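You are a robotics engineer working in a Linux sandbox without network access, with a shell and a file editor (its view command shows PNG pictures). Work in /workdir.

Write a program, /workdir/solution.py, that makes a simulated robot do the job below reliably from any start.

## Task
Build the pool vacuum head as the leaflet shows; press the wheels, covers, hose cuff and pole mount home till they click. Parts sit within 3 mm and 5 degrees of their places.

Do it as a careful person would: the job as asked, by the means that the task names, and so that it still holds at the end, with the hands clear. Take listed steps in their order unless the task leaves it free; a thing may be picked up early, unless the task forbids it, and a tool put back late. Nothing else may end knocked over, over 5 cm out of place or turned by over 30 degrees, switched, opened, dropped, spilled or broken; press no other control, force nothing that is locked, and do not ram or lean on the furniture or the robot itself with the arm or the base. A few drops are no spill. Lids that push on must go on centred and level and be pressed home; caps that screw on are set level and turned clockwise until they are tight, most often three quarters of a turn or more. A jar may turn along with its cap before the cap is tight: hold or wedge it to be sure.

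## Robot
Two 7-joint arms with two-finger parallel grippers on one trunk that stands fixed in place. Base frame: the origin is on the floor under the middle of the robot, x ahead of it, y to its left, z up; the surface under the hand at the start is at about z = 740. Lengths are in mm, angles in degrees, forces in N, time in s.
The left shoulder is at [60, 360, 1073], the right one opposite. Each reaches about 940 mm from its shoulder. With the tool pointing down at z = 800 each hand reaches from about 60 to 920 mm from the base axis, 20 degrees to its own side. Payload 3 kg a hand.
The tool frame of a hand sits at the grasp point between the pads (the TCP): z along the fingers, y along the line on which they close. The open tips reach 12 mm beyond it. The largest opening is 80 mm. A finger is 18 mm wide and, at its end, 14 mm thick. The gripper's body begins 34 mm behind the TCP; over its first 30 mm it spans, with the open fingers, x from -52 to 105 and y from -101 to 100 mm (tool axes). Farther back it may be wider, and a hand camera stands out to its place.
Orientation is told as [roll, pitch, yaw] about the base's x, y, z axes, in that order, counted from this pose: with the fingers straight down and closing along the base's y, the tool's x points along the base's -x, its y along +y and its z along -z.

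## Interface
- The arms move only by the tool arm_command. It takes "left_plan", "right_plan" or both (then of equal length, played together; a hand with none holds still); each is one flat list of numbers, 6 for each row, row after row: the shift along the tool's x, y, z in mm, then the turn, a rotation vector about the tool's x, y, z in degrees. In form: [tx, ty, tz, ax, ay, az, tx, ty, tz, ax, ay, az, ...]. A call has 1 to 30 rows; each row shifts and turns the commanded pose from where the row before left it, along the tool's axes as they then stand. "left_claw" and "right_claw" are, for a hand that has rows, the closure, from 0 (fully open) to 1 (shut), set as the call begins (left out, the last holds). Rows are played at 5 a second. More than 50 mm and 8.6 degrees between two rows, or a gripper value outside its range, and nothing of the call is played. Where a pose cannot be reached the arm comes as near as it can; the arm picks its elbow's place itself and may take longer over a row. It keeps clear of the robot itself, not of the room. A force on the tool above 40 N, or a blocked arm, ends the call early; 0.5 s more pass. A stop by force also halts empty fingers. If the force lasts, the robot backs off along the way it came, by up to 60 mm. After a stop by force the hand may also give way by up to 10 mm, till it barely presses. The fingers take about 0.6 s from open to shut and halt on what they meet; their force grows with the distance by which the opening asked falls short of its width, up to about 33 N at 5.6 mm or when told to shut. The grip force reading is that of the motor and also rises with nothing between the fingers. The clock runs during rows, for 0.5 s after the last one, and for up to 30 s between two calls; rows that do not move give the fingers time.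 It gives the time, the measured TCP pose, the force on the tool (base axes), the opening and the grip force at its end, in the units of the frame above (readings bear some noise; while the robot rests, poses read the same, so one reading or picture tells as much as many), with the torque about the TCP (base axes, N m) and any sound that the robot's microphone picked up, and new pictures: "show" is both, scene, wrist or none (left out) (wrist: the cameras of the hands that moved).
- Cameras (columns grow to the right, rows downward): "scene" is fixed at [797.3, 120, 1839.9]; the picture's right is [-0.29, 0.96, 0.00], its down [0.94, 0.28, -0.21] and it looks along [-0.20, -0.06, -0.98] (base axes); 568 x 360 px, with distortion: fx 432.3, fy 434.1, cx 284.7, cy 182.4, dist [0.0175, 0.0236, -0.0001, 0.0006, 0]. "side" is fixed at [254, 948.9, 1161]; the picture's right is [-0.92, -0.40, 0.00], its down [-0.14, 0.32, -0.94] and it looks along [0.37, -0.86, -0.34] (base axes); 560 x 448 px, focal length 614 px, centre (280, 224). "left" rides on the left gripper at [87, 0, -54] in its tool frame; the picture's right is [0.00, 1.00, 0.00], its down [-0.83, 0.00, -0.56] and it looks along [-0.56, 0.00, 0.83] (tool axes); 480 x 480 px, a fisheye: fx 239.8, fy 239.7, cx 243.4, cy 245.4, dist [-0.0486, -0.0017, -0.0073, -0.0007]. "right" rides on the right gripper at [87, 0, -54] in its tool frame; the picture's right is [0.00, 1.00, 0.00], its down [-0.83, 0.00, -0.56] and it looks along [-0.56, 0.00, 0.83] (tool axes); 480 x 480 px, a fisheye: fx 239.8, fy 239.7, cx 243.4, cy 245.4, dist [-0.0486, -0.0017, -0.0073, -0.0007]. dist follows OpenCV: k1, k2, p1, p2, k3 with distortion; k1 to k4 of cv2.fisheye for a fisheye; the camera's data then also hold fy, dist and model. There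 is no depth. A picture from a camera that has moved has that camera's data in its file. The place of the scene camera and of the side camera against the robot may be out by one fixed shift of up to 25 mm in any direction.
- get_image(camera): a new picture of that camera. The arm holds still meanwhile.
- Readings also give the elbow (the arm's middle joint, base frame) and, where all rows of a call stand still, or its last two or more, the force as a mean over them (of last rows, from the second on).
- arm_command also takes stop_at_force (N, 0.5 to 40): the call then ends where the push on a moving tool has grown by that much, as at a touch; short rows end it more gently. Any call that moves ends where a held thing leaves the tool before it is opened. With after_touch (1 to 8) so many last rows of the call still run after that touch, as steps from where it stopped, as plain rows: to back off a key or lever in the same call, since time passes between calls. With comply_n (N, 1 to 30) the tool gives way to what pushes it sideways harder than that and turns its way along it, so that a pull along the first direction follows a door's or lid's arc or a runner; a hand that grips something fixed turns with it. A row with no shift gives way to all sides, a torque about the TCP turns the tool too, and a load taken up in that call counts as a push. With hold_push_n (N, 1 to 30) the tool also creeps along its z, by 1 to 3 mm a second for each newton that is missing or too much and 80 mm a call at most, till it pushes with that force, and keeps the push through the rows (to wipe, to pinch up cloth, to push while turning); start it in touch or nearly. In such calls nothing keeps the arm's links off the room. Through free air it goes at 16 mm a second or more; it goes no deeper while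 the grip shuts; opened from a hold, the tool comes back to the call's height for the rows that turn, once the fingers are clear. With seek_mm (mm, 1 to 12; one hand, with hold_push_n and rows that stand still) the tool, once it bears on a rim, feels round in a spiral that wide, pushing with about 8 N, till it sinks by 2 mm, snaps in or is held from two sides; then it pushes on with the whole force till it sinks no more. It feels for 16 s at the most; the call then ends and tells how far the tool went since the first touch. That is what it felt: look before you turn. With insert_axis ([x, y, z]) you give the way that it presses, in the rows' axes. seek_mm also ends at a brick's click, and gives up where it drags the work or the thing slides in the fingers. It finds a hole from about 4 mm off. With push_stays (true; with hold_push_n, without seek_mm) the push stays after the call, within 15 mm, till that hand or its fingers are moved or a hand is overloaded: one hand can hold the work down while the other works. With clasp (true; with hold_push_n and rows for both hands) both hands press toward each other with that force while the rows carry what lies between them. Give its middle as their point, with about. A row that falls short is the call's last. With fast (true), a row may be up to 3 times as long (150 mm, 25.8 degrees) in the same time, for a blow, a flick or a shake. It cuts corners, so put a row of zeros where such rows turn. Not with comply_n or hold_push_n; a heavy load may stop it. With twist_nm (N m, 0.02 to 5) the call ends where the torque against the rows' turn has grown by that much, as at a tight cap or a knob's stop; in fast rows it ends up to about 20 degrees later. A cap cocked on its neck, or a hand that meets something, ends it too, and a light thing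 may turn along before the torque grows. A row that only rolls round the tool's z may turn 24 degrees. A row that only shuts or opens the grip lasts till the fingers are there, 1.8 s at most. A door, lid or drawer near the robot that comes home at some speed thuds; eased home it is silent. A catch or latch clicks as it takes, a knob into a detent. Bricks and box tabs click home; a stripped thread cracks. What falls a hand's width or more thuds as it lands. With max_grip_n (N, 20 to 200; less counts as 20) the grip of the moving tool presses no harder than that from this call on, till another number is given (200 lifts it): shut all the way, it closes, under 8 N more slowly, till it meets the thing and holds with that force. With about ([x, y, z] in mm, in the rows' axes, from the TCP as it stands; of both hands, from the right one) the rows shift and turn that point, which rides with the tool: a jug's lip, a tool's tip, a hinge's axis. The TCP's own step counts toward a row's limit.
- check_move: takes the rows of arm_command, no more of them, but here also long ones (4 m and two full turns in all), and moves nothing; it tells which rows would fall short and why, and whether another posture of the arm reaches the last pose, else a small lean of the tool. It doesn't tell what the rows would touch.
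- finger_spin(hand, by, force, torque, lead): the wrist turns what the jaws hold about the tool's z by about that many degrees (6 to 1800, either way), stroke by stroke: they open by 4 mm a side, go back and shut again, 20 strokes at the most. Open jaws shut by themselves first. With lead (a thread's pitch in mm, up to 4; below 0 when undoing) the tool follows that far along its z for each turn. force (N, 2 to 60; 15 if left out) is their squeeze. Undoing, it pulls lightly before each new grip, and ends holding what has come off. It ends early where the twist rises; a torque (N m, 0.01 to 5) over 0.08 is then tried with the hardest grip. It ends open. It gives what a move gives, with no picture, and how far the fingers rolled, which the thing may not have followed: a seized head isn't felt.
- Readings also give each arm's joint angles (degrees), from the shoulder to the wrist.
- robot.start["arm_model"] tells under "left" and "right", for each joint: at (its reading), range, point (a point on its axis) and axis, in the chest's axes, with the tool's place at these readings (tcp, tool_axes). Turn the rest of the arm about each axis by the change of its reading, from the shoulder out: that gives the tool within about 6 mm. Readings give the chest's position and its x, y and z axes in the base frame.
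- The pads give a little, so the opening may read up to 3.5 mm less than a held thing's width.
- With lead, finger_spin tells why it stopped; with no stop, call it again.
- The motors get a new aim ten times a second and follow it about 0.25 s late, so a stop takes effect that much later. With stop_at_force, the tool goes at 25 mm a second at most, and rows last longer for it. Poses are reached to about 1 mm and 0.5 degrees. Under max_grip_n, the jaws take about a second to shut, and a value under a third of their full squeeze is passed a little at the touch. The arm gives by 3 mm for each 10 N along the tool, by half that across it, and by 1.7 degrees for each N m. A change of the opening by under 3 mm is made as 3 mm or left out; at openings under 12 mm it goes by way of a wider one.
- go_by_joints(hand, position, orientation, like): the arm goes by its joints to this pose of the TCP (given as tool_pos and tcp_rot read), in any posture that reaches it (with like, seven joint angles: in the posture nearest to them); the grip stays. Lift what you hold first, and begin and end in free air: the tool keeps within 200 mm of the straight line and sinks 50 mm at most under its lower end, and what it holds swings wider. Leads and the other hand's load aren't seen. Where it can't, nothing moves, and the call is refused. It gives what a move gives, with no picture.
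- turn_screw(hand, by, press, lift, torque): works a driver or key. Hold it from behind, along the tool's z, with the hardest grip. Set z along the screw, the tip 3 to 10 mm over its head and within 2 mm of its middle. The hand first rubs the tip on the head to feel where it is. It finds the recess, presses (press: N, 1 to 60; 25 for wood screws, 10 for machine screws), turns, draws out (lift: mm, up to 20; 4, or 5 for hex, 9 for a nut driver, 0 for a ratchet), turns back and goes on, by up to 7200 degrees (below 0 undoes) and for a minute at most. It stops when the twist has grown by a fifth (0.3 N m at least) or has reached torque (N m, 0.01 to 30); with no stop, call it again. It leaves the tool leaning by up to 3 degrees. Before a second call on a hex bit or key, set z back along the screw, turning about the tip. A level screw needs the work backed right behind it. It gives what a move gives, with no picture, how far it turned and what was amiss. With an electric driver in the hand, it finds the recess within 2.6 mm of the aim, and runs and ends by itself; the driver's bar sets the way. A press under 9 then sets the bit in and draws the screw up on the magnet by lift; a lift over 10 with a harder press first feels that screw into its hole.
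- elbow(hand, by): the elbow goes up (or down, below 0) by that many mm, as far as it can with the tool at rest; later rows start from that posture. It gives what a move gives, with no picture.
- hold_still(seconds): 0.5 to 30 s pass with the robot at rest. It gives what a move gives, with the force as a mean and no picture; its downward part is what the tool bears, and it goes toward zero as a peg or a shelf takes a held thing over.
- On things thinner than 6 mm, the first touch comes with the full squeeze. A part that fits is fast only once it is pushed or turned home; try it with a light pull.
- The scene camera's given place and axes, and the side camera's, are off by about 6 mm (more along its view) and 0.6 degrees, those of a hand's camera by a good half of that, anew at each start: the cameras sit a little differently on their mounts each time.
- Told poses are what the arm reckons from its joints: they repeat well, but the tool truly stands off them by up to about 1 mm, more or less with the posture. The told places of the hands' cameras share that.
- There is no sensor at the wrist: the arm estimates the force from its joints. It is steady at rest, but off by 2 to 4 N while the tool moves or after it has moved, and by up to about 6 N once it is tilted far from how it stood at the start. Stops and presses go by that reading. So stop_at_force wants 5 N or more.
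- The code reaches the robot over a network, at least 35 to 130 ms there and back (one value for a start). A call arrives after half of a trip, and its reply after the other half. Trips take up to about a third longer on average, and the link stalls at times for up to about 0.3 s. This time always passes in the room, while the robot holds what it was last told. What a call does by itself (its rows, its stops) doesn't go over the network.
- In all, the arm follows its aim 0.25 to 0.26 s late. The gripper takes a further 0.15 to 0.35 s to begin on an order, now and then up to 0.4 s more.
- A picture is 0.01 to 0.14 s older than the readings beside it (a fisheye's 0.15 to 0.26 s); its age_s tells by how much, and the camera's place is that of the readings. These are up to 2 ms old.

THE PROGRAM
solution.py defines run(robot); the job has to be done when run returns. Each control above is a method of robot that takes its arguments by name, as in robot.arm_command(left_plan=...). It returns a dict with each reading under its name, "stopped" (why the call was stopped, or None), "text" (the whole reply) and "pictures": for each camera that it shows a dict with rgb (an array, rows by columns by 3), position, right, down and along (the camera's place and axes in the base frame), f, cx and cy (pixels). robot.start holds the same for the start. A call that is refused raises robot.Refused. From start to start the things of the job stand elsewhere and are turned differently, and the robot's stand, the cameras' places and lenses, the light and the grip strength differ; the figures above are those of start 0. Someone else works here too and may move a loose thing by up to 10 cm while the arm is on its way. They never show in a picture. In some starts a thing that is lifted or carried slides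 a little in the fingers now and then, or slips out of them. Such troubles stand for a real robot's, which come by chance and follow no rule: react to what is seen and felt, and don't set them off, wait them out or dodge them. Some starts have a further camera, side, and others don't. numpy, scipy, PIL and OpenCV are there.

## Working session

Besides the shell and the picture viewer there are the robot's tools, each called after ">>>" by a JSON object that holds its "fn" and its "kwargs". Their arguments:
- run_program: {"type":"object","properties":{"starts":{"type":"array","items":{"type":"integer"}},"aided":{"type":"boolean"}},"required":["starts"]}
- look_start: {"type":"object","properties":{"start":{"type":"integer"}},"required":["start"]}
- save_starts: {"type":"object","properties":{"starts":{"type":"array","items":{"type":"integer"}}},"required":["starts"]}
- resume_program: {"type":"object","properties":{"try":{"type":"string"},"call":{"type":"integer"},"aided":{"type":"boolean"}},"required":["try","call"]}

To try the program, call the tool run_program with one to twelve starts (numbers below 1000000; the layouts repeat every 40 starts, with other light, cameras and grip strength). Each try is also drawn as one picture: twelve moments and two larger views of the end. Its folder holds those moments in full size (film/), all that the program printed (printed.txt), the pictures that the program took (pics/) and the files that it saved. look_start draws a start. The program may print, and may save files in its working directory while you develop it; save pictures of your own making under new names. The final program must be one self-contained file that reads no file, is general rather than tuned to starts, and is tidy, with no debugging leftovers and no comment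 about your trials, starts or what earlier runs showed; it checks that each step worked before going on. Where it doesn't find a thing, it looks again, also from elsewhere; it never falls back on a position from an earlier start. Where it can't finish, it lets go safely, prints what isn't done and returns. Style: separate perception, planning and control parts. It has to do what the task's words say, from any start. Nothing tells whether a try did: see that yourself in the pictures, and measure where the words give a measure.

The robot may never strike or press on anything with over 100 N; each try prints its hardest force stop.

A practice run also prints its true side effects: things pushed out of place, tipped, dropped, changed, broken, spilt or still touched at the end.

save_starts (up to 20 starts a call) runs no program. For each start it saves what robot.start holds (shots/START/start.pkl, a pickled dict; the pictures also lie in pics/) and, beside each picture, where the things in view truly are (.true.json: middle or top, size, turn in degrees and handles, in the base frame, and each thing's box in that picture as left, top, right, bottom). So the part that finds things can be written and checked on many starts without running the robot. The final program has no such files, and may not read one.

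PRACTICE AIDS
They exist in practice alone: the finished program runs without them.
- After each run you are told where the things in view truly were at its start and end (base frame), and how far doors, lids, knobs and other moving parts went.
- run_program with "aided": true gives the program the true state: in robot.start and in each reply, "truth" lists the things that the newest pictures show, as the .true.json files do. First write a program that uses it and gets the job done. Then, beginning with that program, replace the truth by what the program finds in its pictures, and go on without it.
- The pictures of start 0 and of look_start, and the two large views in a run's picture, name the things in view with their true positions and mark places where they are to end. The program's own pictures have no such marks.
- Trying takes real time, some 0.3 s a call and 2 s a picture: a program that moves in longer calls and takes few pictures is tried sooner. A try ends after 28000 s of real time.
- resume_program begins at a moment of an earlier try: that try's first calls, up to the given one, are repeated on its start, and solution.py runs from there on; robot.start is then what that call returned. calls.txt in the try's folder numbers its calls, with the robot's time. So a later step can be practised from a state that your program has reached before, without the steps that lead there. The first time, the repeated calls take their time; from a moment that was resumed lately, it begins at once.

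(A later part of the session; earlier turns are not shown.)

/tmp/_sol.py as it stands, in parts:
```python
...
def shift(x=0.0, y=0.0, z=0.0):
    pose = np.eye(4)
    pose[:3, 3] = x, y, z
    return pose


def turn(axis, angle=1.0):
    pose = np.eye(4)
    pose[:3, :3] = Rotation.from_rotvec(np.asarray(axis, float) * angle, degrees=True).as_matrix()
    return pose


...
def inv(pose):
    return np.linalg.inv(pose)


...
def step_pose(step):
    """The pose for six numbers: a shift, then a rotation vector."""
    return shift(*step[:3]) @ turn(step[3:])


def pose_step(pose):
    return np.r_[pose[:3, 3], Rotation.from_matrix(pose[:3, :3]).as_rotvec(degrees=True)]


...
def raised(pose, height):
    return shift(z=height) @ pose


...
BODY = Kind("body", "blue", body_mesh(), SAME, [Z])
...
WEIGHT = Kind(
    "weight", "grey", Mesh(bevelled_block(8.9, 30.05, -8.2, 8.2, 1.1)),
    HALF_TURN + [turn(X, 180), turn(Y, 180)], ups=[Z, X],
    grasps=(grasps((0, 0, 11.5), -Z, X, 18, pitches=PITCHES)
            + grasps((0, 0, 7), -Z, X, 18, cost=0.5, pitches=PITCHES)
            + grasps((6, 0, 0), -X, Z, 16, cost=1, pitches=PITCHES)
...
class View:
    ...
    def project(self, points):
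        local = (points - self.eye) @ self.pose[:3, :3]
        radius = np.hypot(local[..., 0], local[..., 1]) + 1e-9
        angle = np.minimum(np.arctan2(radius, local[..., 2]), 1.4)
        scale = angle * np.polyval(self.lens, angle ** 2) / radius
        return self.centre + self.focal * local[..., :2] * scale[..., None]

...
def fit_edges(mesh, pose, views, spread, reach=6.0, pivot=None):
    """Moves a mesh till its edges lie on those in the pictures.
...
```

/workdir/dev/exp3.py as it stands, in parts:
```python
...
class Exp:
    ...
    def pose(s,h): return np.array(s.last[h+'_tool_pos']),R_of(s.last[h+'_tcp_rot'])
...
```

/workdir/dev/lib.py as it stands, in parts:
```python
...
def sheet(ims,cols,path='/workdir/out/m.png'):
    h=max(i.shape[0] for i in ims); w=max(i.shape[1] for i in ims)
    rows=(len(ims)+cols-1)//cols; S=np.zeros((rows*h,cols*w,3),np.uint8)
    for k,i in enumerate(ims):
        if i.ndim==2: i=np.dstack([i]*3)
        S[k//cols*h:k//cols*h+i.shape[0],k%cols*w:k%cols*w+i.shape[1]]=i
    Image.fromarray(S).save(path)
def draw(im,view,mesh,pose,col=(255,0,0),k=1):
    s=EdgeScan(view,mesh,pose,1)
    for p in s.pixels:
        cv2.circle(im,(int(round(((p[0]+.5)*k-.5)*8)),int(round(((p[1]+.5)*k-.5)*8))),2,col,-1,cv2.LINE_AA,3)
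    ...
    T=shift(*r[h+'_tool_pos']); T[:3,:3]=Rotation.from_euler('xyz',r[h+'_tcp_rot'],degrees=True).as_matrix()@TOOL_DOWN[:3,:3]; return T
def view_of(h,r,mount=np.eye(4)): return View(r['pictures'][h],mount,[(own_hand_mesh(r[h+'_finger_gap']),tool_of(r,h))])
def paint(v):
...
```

View /workdir/runs/009_start3/film.png

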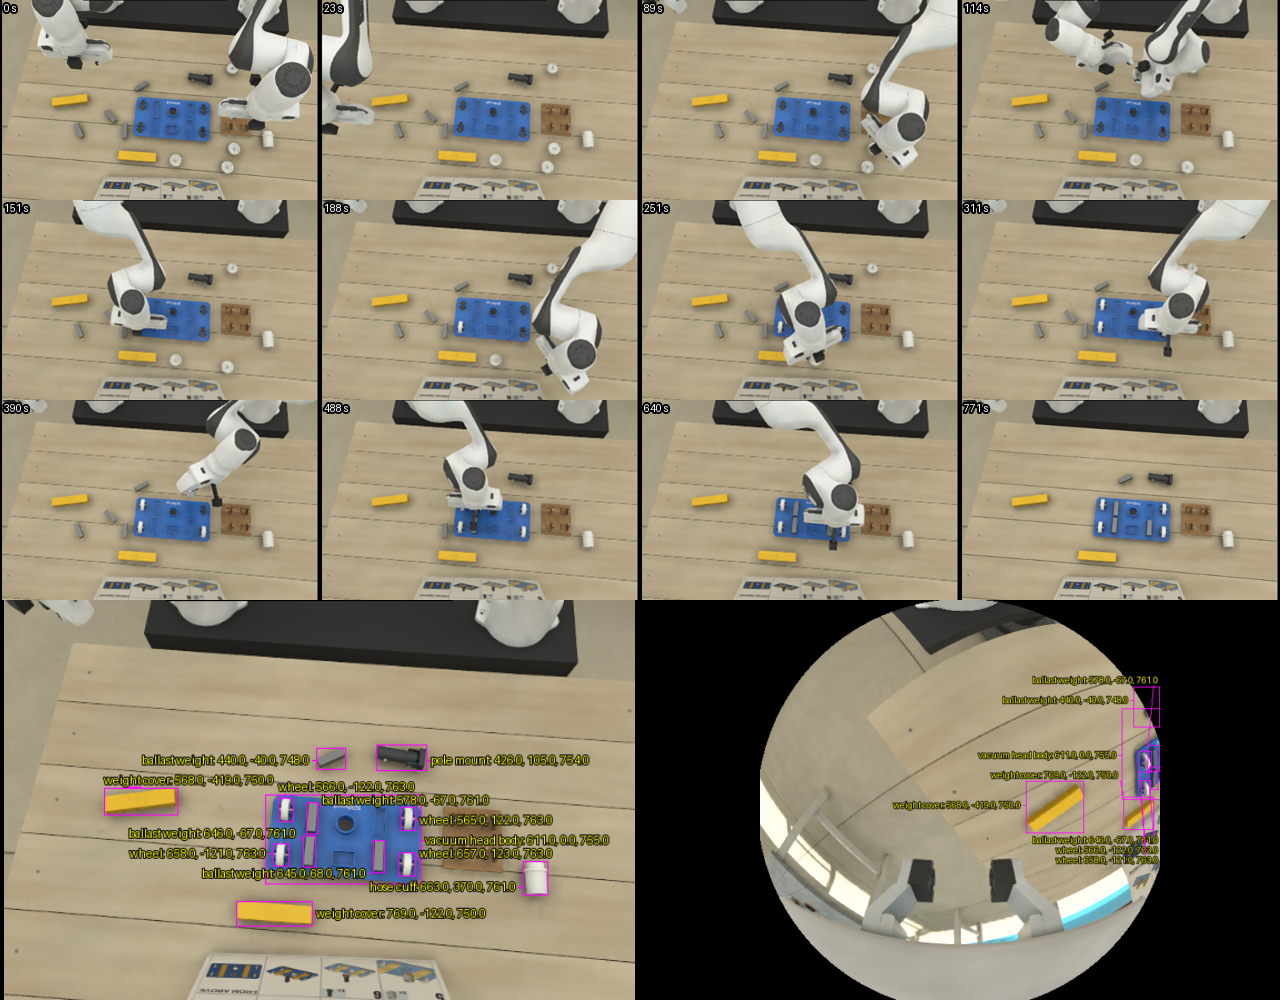

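```bash
ps aux | grep mock | head; cd /workdir/runs/009_start3; sed -n 1,400p trace.txt | cut -c1-170 | awk 'NR>=150 && NR<=260'
```

```text
agent     2788  0.0  0.0   4320  2676 ?        S    02:46   0:00 grep mock
 482.6 #209    follow weight 1 True q0.59 675.6 -182.6 748.6 d 1.3 0.5 0.0 1.3deg
 482.6 #209    follow pole mount 1 True q0.53 425.9 102.9 754.2 d 0.4 -2.2 -0.2 0.7deg
 486.9 #211    hold True 0.3 0.0 0.0 0.0 -0.3 0.1  sup 0.64 0.65 0.64
 486.9 #211    follow body 1 True q0.65 611.8 -0.0 740.2 d 0.4 -0.3 -0.4 0.6deg
 490.9 #213    glide right ran {'pace': 1.0, 'touch': 6} to goal -0.3 -0.6 -3.3 part in body 67.5 -33.5 21.4
 498.5 #217    follow body 1 True q0.73 612.1 0.0 740.1 d 0.3 0.0 -0.1 0.1deg
 498.5 #217    sits True sup 0.84 0.63
 498.5 #217 PICK weight
 507.9 #220    follow weight 1 True q0.61 481.9 -136.9 748.2 d 0.4 -0.9 -0.4 0.8deg
 507.9 #220    follow weight 1 True q0.62 481.9 -137.0 748.2 d -0.0 -0.0 0.0 0.1deg
 507.9 #220    follow weight 1 True q0.62 481.9 -137.0 748.2 d -0.0 -0.0 -0.0 0.0deg
 507.9 #220    follow body 1 True q0.64 612.0 0.4 741.0 d -0.1 0.4 0.9 0.2deg
 511.4 #222    follow weight 2 True q0.62 482.1 -136.7 748.1 d 0.2 0.3 -0.1 0.3deg
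 511.4 #222    follow weight 1 True q0.66 482.1 -136.4 748.4 d -0.0 0.3 0.3 0.2deg
 511.4 #222    follow weight 2 True q0.62 482.1 -136.7 748.1 d 0.0 -0.3 -0.3 0.2deg
 517.4 #225    closed right 481.9 -136.2 759.3 lean 0 gap 17.5 off 0.6 0.0 0.3 0.0 0.2 0.0
 521.0 #226 INSERT right seat 1 cost 1.5 lean 0
 524.4 #228    hold True -0.2 0.1 0.5 -0.0 0.0 0.2  sup 0.79 0.81 0.81
 524.4 #228    follow body 1 True q0.79 611.9 -0.1 740.0 d -0.1 -0.5 -1.0 0.2deg
 528.6 #230    hold True 0.4 0.3 -0.1 -0.0 0.2 0.2  sup 0.72 0.73 0.74
 528.6 #230    follow body 1 True q0.66 612.1 -0.3 740.2 d 0.2 -0.2 0.1 0.1deg
 533.3 #232    glide right STOP {'pace': 1.0, 'touch': 6} to goal -1.1 0.8 -2.5 part in body -67.3 35.0 20.6
 539.0 #235    follow body 1 True q0.75 611.9 0.1 740.1 d -0.1 0.4 -0.0 0.0deg
 539.0 #235    sits False sup 0.75 0.81
 539.0 #235    find weight 1 thorough ['weight 651 67 755 up -0.1 -0.2 1.0 q0.77']
 539.0 #235 SETBACK the weight is not in its seat
 539.0 #235 PICK weight
 546.1 #238    follow weight 1 True q0.75 674.3 -183.4 748.3 d -1.3 -0.8 -0.3 1.1deg
 546.1 #238    follow weight 1 True q0.75 674.3 -183.4 748.3 d 0.0 -0.0 -0.0 0.0deg
 546.1 #238    follow weight 1 True q0.75 674.3 -183.4 748.3 d 0.0 -0.0 -0.0 0.0deg
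 546.1 #238    follow body 1 True q0.60 611.7 0.2 740.3 d -0.2 0.2 0.2 0.2deg
 549.6 #240    follow weight 2 True q0.69 674.5 -183.3 748.3 d 0.2 0.2 -0.0 0.5deg
 549.6 #240    follow weight 1 True q0.66 674.5 -183.2 748.3 d 0.0 0.1 0.0 0.3deg
 549.6 #240    follow weight 2 True q0.69 674.5 -183.2 748.3 d -0.0 -0.1 -0.0 0.3deg
 549.6 #240    follow body 1 True q0.46 611.8 -0.0 740.6 d 0.0 -0.3 0.3 0.1deg
 555.3 #243    closed right 674.6 -182.8 760.6 lean 1 gap 17.5 off -0.2 0.0 -0.8 0.0 0.1 0.0
 558.9 #244 INSERT right seat 1 cost 1.0 lean 0
 562.8 #246    hold True -0.3 0.2 0.1 -0.1 -0.3 0.2  sup 0.77 0.77 0.77
 562.8 #246    follow body 1 True q0.74 611.6 0.3 739.9 d -0.2 0.3 -0.8 0.2deg
 566.5 #247    glide right STOP {'pace': 12, 'touch': 7} to goal 0.0 -0.0 -3.6 part in body -68.1 33.8 37.6
 567.4 #248 SETBACK the right hand was held up on its way
 567.4 #248 INSERT right seat 1 cost 1.0 lean 0
 575.4 #251    hold True -0.1 0.2 0.8 -0.1 -0.9 0.1  sup 0.73 0.74 0.74
 575.4 #251    follow body 1 True q0.70 611.7 -0.1 740.4 d 0.2 -0.4 0.6 0.2deg
 575.4 #251    follow weight 1 True q0.48 650.3 67.7 756.1 d -1.1 0.6 1.0 9.5deg
 579.0 #252    glide right STOP {'pace': 12, 'touch': 7} to goal -0.5 -0.4 -4.0 part in body -68.5 34.3 38.0
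 579.8 #253 SETBACK the right hand was held up on its way
 579.8 #253 INSERT right seat 1 cost 1.3 lean 1
 583.5 #256    hold True -0.1 -0.1 0.7 -0.0 -0.7 0.1  sup 0.76 0.76 0.76
 583.5 #256    follow body 1 True q0.70 611.9 -0.3 740.5 d 0.1 -0.3 0.1 0.1deg
 583.5 #256    follow weight 1 True q0.38 650.0 67.3 756.2 d -0.4 -0.4 0.2 1.8deg
 587.0 #257    glide right STOP {'pace': 12, 'touch': 7} to goal -0.2 -0.2 -3.8 part in body -68.2 34.1 37.8
 587.8 #258 SETBACK the right hand was held up on its way
 587.8 #258 INSERT right seat 1 cost 1.3 lean 1
 595.7 #261    hold True -0.3 0.2 0.2 -0.1 -0.4 0.1  sup 0.77 0.77 0.77
 595.7 #261    follow body 1 True q0.74 611.3 0.3 740.3 d -0.6 0.6 -0.3 0.4deg
 599.3 #262    glide right STOP {'pace': 12, 'touch': 7} to goal -0.7 0.3 -3.2 part in body -67.9 34.6 37.2
 600.1 #263 SETBACK the right hand was held up on its way
 600.1 #263 INSERT right seat 1 cost 1.0 lean 0
 608.0 #266    hold True 0.1 0.3 0.5 -0.1 -1.1 0.1  sup 0.75 0.76 0.76
 608.0 #266    follow body 1 True q0.71 611.7 -0.1 740.5 d 0.5 -0.4 0.2 0.5deg
 611.7 #267    glide right STOP {'pace': 12, 'touch': 7} to goal 0.5 -0.9 -3.7 part in body -69.0 33.4 37.7
 612.4 #268 SETBACK the right hand was held up on its way
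 612.4 #268 INSERT right seat 1 cost 1.2 lean 1
 616.2 #271    hold True 0.2 0.3 0.7 -0.1 -1.1 0.2  sup 0.78 0.79 0.79
 616.2 #271    follow body 1 True q0.70 611.6 0.1 740.5 d -0.2 0.2 0.0 0.1deg
 616.2 #271    follow weight 1 True q0.54 649.0 67.8 755.9 d -0.9 0.6 -0.4 1.6deg
 619.8 #272    glide right STOP {'pace': 12, 'touch': 7} to goal -0.6 0.1 -3.8 part in body -68.0 34.5 37.8
 620.6 #273 SETBACK the right hand was held up on its way
 620.6 #273 INSERT right seat 1 cost 1.3 lean 1
 624.3 #276    hold True -0.1 0.2 0.7 -0.0 -1.2 0.1  sup 0.77 0.79 0.78
 624.3 #276    follow body 1 True q0.71 611.8 0.0 741.1 d 0.2 -0.0 0.6 0.0deg
 624.3 #276    follow weight 1 True q0.49 649.7 67.9 756.6 d 0.7 0.1 0.8 1.6deg
 627.9 #277    glide right STOP {'pace': 12, 'touch': 7} to goal 0.4 -0.3 -3.1 part in body -68.3 33.5 37.1
 628.7 #278 SETBACK the right hand was held up on its way
 628.7 #278 INSERT right seat 1 cost 1.3 lean 1
 632.4 #281    hold True 0.2 0.2 0.7 -0.0 -1.4 0.1  sup 0.78 0.78 0.78
 632.4 #281    follow body 1 True q0.70 611.7 -0.1 740.6 d -0.1 -0.1 -0.5 0.0deg
 632.4 #281    follow weight 1 True q0.51 649.0 67.5 756.1 d -0.8 -0.4 -0.6 2.7deg
 636.0 #282    glide right STOP {'pace': 12, 'touch': 7} to goal -0.5 -0.0 -3.7 part in body -68.1 34.3 37.7
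 637.1 #283    glide right STOP {'pace': 12, 'touch': 7} to goal -0.3 0.1 -3.7 part in body -68.0 34.1 37.7
 637.1 #283 SETBACK the right hand was held up on its way
 637.1 #283 INSERT right seat 1 cost 1.3 lean 1
 641.0 #286    hold True -0.2 0.2 0.2 -0.0 -1.3 0.1  sup 0.76 0.77 0.77
 641.0 #286    follow body 1 True q0.71 612.0 -0.0 740.3 d 0.3 0.1 -0.2 0.0deg
 641.0 #286    follow weight 1 True q0.52 649.5 67.6 755.7 d 0.5 0.1 -0.4 1.0deg
 644.6 #287    glide right STOP {'pace': 12, 'touch': 7} to goal 0.3 0.2 -3.6 part in body -67.9 33.5 37.6
 645.4 #288 SETBACK the right hand was held up on its way
 645.4 #288 INSERT right seat 1 cost 1.1 lean 1
 649.1 #291    hold True 0.1 0.2 0.6 0.0 -1.5 -0.0  sup 0.79 0.79 0.80
 649.1 #291    follow body 1 True q0.71 611.8 0.1 740.4 d -0.2 0.1 0.1 0.0deg
 652.7 #292    glide right STOP {'pace': 12, 'touch': 7} to goal 0.0 0.1 -3.7 part in body -68.0 33.8 37.8
 653.5 #293 SETBACK the right hand was held up on its way
 653.5 #293 INSERT right seat 1 cost 1.2 lean 1
 657.4 #296    hold True 0.1 0.2 0.7 0.0 -1.5 0.1  sup 0.79 0.81 0.81
 657.4 #296    follow body 1 True q0.71 611.6 -0.1 740.4 d -0.3 -0.2 -0.0 0.1deg
 660.9 #297    glide right STOP {'pace': 12, 'touch': 7} to goal -0.7 -0.3 -3.8 part in body -68.3 34.5 37.8
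 661.8 #298 SETBACK the right hand was held up on its way
 661.8 #298 INSERT right seat 1 cost 1.3 lean 1
 665.5 #301    hold True -0.1 0.0 0.5 0.0 -1.8 0.1  sup 0.85 0.86 0.87
 665.5 #301    follow body 1 True q0.70 611.9 -0.1 740.4 d 0.4 0.0 -0.1 0.1deg
 669.2 #302    glide right STOP {'pace': 12, 'touch': 7} to goal -1.0 -0.2 -3.7 part in body -68.2 34.9 37.7
 670.0 #303 SETBACK the right hand was held up on its way
 670.0 #303 INSERT right seat 1 cost 1.3 lean 2
 673.7 #306    hold True -0.1 0.2 0.4 -0.0 -1.8 0.1  sup 0.79 0.80 0.80
 673.7 #306    follow body 1 True q0.71 612.1 0.1 740.4 d 0.2 0.2 0.0 0.0deg
 677.2 #307    glide right STOP {'pace': 12, 'touch': 7} to goal -0.2 -0.2 -3.6 part in body -68.2 34.0 37.6
 678.0 #308 SETBACK the right hand was held up on its way
 678.0 #308 INSERT right seat 1 cost 1.2 lean 2
 681.7 #311    hold True 0.0 0.2 0.4 -0.0 -1.8 0.0  sup 0.79 0.80 0.80
 681.7 #311    follow body 1 True q0.70 612.0 0.0 740.5 d -0.0 -0.1 0.1 0.0deg
```

```bash
cd /workdir/dev; cat >> lib.py <<'EOF'
def log_of(folder):
    out=[]; f=open(f'/workdir/runs/{folder}/log.pkl','rb')
    while True:
        try: e=pickle.load(f)
        except Exception: break
        if isinstance(e[2],str): continue
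        out.append(e)
    return out
def reply_of(log,n):
    r=dict(log[n][2]); r['pictures']={h:dict(p,rgb=cv2.imdecode(p['rgb'],1)) for h,p in r['pictures'].items()}; return r
def zoom(view,rgb,point,half=70,k=4):
    c=np.rint(view.project(np.asarray(point,float))).astype(int); x0,y0=np.clip(c-half,0,480-2*half)
    return cv2.resize(rgb,None,fx=k,fy=k,interpolation=cv2.INTER_CUBIC),(slice(y0*k,(y0+2*half)*k),slice(x0*k,(x0+2*half)*k))
EOF
cat > t1.py <<'EOF'
from lib import *
log=log_of('009_start3')
M=step_pose(np.array([0.8,2.0,2.5,0,-0.2,0.1]))
r=reply_of(log,235); v=view_of('right',r,M)
body=fit_edges(BODY.mesh,shift(611.9,0,740)@turn(Z,-90),[v],[3,3,2,.5,.5,1],8); print(body.pose.round(2),body.support)
seat=body.pose@WEIGHT.seats[1]; print(seat.round(1))
ims=[]
for h in (None,0,5.9):
    im,sl=zoom(v,r['pictures']['right']['rgb'],seat[:3,3],60,4)
    if h is not None:
        f=fit_edges(WEIGHT.mesh,raised(seat,h),[v],[1.2]*3+[2]*3,5); print(pose_step(inv(seat)@f.pose).round(1),f.support)
        draw(im,v,WEIGHT.mesh,f.pose,k=4)
    ims.append(im[sl])
sheet(ims,3)
EOF
python t1.py; grep -n "mount" /workdir/runs/009_start3/trace.txt | head -3
```

```text
[[ 1.0000e-02  1.0000e+00 -0.0000e+00  6.1168e+02]
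 [-1.0000e+00  1.0000e-02 -0.0000e+00 -2.8000e-01]
 [-0.0000e+00  0.0000e+00  1.0000e+00  7.4017e+02]
 [ 0.0000e+00  0.0000e+00  0.0000e+00  1.0000e+00]] 0.5603947977715703
[[  0.    1.   -0.  645. ]
 [ -1.    0.   -0.   68. ]
 [ -0.    0.    1.  761.5]
 [  0.    0.    0.    1. ]]
[ 0.7  1.5 -2.4 -0.2 -0.3  0.1] 0.7455727278590982
[-0.5 -1.7  5.6 -0.   0.3 -0.3] 0.8140195370069151
3:  41.1 #24     mount 5 0.77 2.03 2.48 -0.12 -0.10 0.22 misfit 1.2
4:  57.7 #31     mount 5 -1.09 -3.06 -8.07 -0.18 0.40 0.15 misfit 2.0
9:  57.7 #31     find pole mount 1  ['pole mount 425 105 754 up -0.0 1.0 0.0 q0.74']
```

View /workdir/out/m.png

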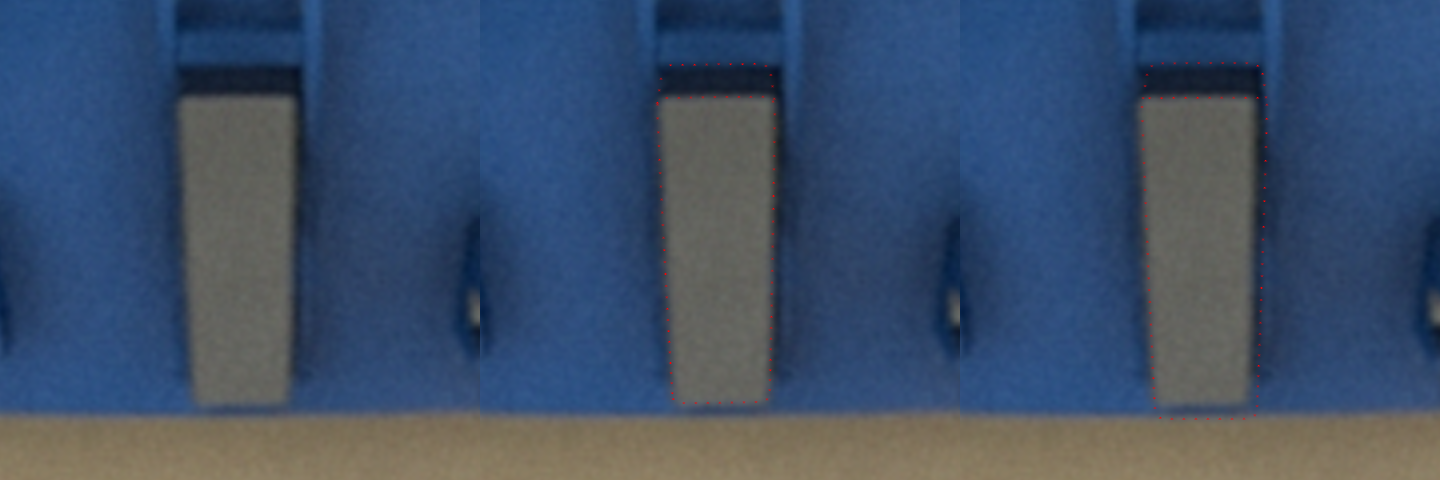

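```bash
cd /workdir/runs/009_start3; grep -v "follow" trace.txt | sed -n 10,90p | cut -c1-175; tail -1 trace.txt; cat /tmp/mock.txt | grep -v built | tail -8
```

```text
  57.7 #31  PICK wheel
 100.8 #39     closed left 709.3 243.2 759.2 lean 0 gap 42.6 off -0.6 0.0 0.1 0.0 -0.1 0.0
 104.3 #40  HANDOVER left cost 9.3
 116.7 #46     hold True 0.1 0.0 0.3 0.1 0.3 -0.0  sup 0.56 0.57 0.56
 124.9 #51     closed right 460.4 -12.0 857.5 lean 44 gap 12.9 off -0.5 0.0 -3.1 0.0 0.0 0.0
 130.0 #53  INSERT right seat 3 cost 0.5 lean 0
 139.8 #58     hold True 0.2 0.1 0.8 0.1 -0.0 0.1  sup 0.69 0.74 0.69
 143.1 #60     hold True 0.6 0.1 1.1 0.1 0.0 -0.0  sup 0.72 0.78 0.78
 152.5 #63     glide right STOP {'pace': 1.0, 'touch': 6} to goal -0.1 -0.5 -3.7 part in body 121.6 46.2 22.7
 155.6 #64     text arm_command ['heard: snap']
 155.6 #64     glide right STOP {'pace': 1.0, 'touch': 22} to goal -0.6 -0.3 -14.5 part in body 121.4 46.9 22.5
 161.3 #67     sits True sup 0.92 0.55
 161.3 #67  PICK wheel
 184.0 #76     closed left 780.1 217.9 760.1 lean 1 gap 42.6 off -0.3 0.0 -0.9 0.0 -0.0 0.0
 187.6 #77  HANDOVER left cost 9.2
 199.1 #83     hold True 0.2 0.2 1.4 0.1 0.5 -0.0  sup 0.56 0.56 0.57
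 207.4 #88     closed right 460.6 -11.8 858.1 lean 44 gap 12.9 off -0.5 0.0 -2.7 0.0 0.0 0.0
 212.4 #90  INSERT right seat 2 cost 0.5 lean 0
 222.0 #95     hold True 1.2 0.1 1.0 0.0 0.0 0.1  sup 0.73 0.80 0.79
 225.2 #97     hold True -0.2 0.1 2.4 0.1 -0.0 0.1 SLID sup 0.74 0.81 0.82
 234.3 #100    glide right STOP {'pace': 1.0, 'touch': 6} to goal 0.5 0.4 -5.0 part in body 122.6 -46.5 24.0
 237.4 #101    text arm_command ['heard: snap']
 237.4 #101    glide right STOP {'pace': 1.0, 'touch': 22} to goal -0.4 -0.4 -16.1 part in body 122.2 -46.1 24.1
 243.4 #104    sits True sup 0.88 0.55
 243.4 #104 PICK wheel
 260.8 #112    closed right 771.7 23.2 761.2 lean 15 gap 42.2 off -0.4 0.0 0.0 0.0 -0.4 0.0
 264.4 #113 HANDOVER right cost 8.2
 279.9 #119    hold True -0.2 0.1 0.1 0.4 0.4 -0.1  sup 0.49 0.49 0.49 0.43 0.49 0.33 0.45 0.21 0.20 0.28 0.28
 288.6 #124    closed left 460.8 10.6 855.2 lean 52 gap 12.9 off 0.3 0.0 -1.1 0.0 0.0 0.0
 294.6 #126 INSERT left seat 1 cost 0.7 lean 0
 306.6 #132    hold True 1.5 0.1 1.1 0.0 0.0 -0.0  sup 0.78 0.82 0.81
 309.8 #134    hold True 1.5 0.3 1.2 -0.1 -0.0 0.0  sup 0.85 0.86 0.87
 319.1 #137    text arm_command ['heard: snap']
 319.1 #137    glide left STOP {'pace': 1.0, 'touch': 6} to goal -0.3 -0.5 -3.6 part in body -122.5 46.4 22.6
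 324.8 #140    sits True sup 0.85 0.62
 324.8 #140 PICK wheel
 337.6 #144    find wheel 1  ['wheel 384 298 754 up -0.0 -0.0 1.0 q0.64']
 337.6 #144 SETBACK the wheel is no longer where it was
 337.6 #144 PICK wheel
 354.2 #152    closed right 384.9 296.8 759.5 lean 0 gap 42.6 off -0.1 0.0 -0.3 0.0 -0.0 0.0
 357.8 #153 HANDOVER right cost 9.2
 370.4 #159    hold True 0.1 -0.0 0.3 0.0 0.2 -0.0  sup 0.52 0.51 0.52
 378.6 #164    closed left 460.0 11.3 857.7 lean 43 gap 12.9 off -0.3 0.0 -2.4 0.0 -0.0 0.0
 383.8 #166 INSERT left seat 0 cost 0.5 lean 0
 395.8 #171    hold True 1.0 -0.2 1.2 0.2 -0.0 -0.0  sup 0.80 0.83 0.84
 399.1 #173    hold True 1.0 -0.0 1.3 0.2 -0.0 -0.1  sup 0.79 0.85 0.82
 408.2 #176    text arm_command ['heard: snap']
 408.2 #176    glide left STOP {'pace': 1.0, 'touch': 6} to goal 0.0 -0.0 -4.2 part in body -122.2 -46.2 23.2
 413.9 #179    sits True sup 0.90 0.58
 413.9 #179 PICK weight
 427.9 #185    find weight 1  ['weight 676 -158 752 up -0.1 -0.1 1.0 q0.33']
 434.0 #188    closed right 687.7 -362.5 761.0 lean 0 gap 17.5 off -0.4 0.0 -0.6 0.0 -0.2 0.0
 437.6 #189 INSERT right seat 3 cost 0.9 lean 0
 442.0 #191    hold True 0.3 0.2 0.4 0.0 -0.5 -0.2  sup 0.79 0.80 0.80
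 442.0 #191    find weight 1  ['weight 674 -183 749 up 0.0 -0.0 1.0 q0.63']
 446.6 #193    hold True 0.8 0.0 -0.2 0.0 -0.2 -0.0  sup 0.73 0.74 0.74
 450.9 #195    glide right STOP {'pace': 1.0, 'touch': 6} to goal -0.5 -0.5 -3.4 part in body 67.5 34.4 21.5
 456.7 #198    sits True sup 0.87 0.75
 456.7 #198 PICK weight
 474.7 #206    closed right 620.0 -247.4 759.8 lean 0 gap 17.5 off 0.1 0.0 0.1 0.0 -0.0 0.0
 478.3 #207 INSERT right seat 2 cost 1.3 lean 0
 482.6 #209    hold True -0.2 0.2 0.1 0.0 -0.3 -0.1  sup 0.80 0.80 0.80
 486.9 #211    hold True 0.3 0.0 0.0 0.0 -0.3 0.1  sup 0.64 0.65 0.64
 490.9 #213    glide right ran {'pace': 1.0, 'touch': 6} to goal -0.3 -0.6 -3.3 part in body 67.5 -33.5 21.4
 498.5 #217    sits True sup 0.84 0.63
 498.5 #217 PICK weight
 517.4 #225    closed right 481.9 -136.2 759.3 lean 0 gap 17.5 off 0.6 0.0 0.3 0.0 0.2 0.0
 521.0 #226 INSERT right seat 1 cost 1.5 lean 0
 524.4 #228    hold True -0.2 0.1 0.5 -0.0 0.0 0.2  sup 0.79 0.81 0.81
 528.6 #230    hold True 0.4 0.3 -0.1 -0.0 0.2 0.2  sup 0.72 0.73 0.74
 533.3 #232    glide right STOP {'pace': 1.0, 'touch': 6} to goal -1.1 0.8 -2.5 part in body -67.3 35.0 20.6
 539.0 #235    sits False sup 0.75 0.81
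 539.0 #235    find weight 1 thorough ['weight 651 67 755 up -0.1 -0.2 1.0 q0.77']
 539.0 #235 SETBACK the weight is not in its seat
 539.0 #235 PICK weight
 555.3 #243    closed right 674.6 -182.8 760.6 lean 1 gap 17.5 off -0.2 0.0 -0.8 0.0 0.1 0.0
 558.9 #244 INSERT right seat 1 cost 1.0 lean 0
 562.8 #246    hold True -0.3 0.2 0.1 -0.1 -0.3 0.2  sup 0.77 0.77 0.77
 566.5 #247    glide right STOP {'pace': 12, 'touch': 7} to goal 0.0 -0.0 -3.6 part in body -68.1 33.8 37.6
 567.4 #248 SETBACK the right hand was held up on its way
 567.4 #248 INSERT right seat 1 cost 1.0 lean 0
 771.4 #356 END cpu 87
18 41s 294 92  wheL0R>1 wheL0R>1 wheL0R>1 wheL15R>1 weiR0>1 weiR0>1 weiR0>1 weiR0>1 covR0>0 covR0>1 hosR4L>0 polL14RL>1
19 33s 263 69  wheL0R>1 wheL0R>1 wheL15R>1 wheL15R>1 weiR0>1 weiR0>1 weiR0>1 weiR0>1 covR0>0 covR0>0 hosL11R>0 polL1R>0
Setback: no cover can be taken.
Setback: no cover can be taken.
Setback: no cover can be taken.
Setback: no cover can be taken.
20 34s 199 55  wheL15>1 wheL0R>1 wheL0R>1 wheR0L>1 weiL0>1 weiL0>1 weiR0>1 weiL0>1 covR0>1 covR0_
Not fitted: 1 x cover, 1 x hose cuff, 1 x pole mount.
```

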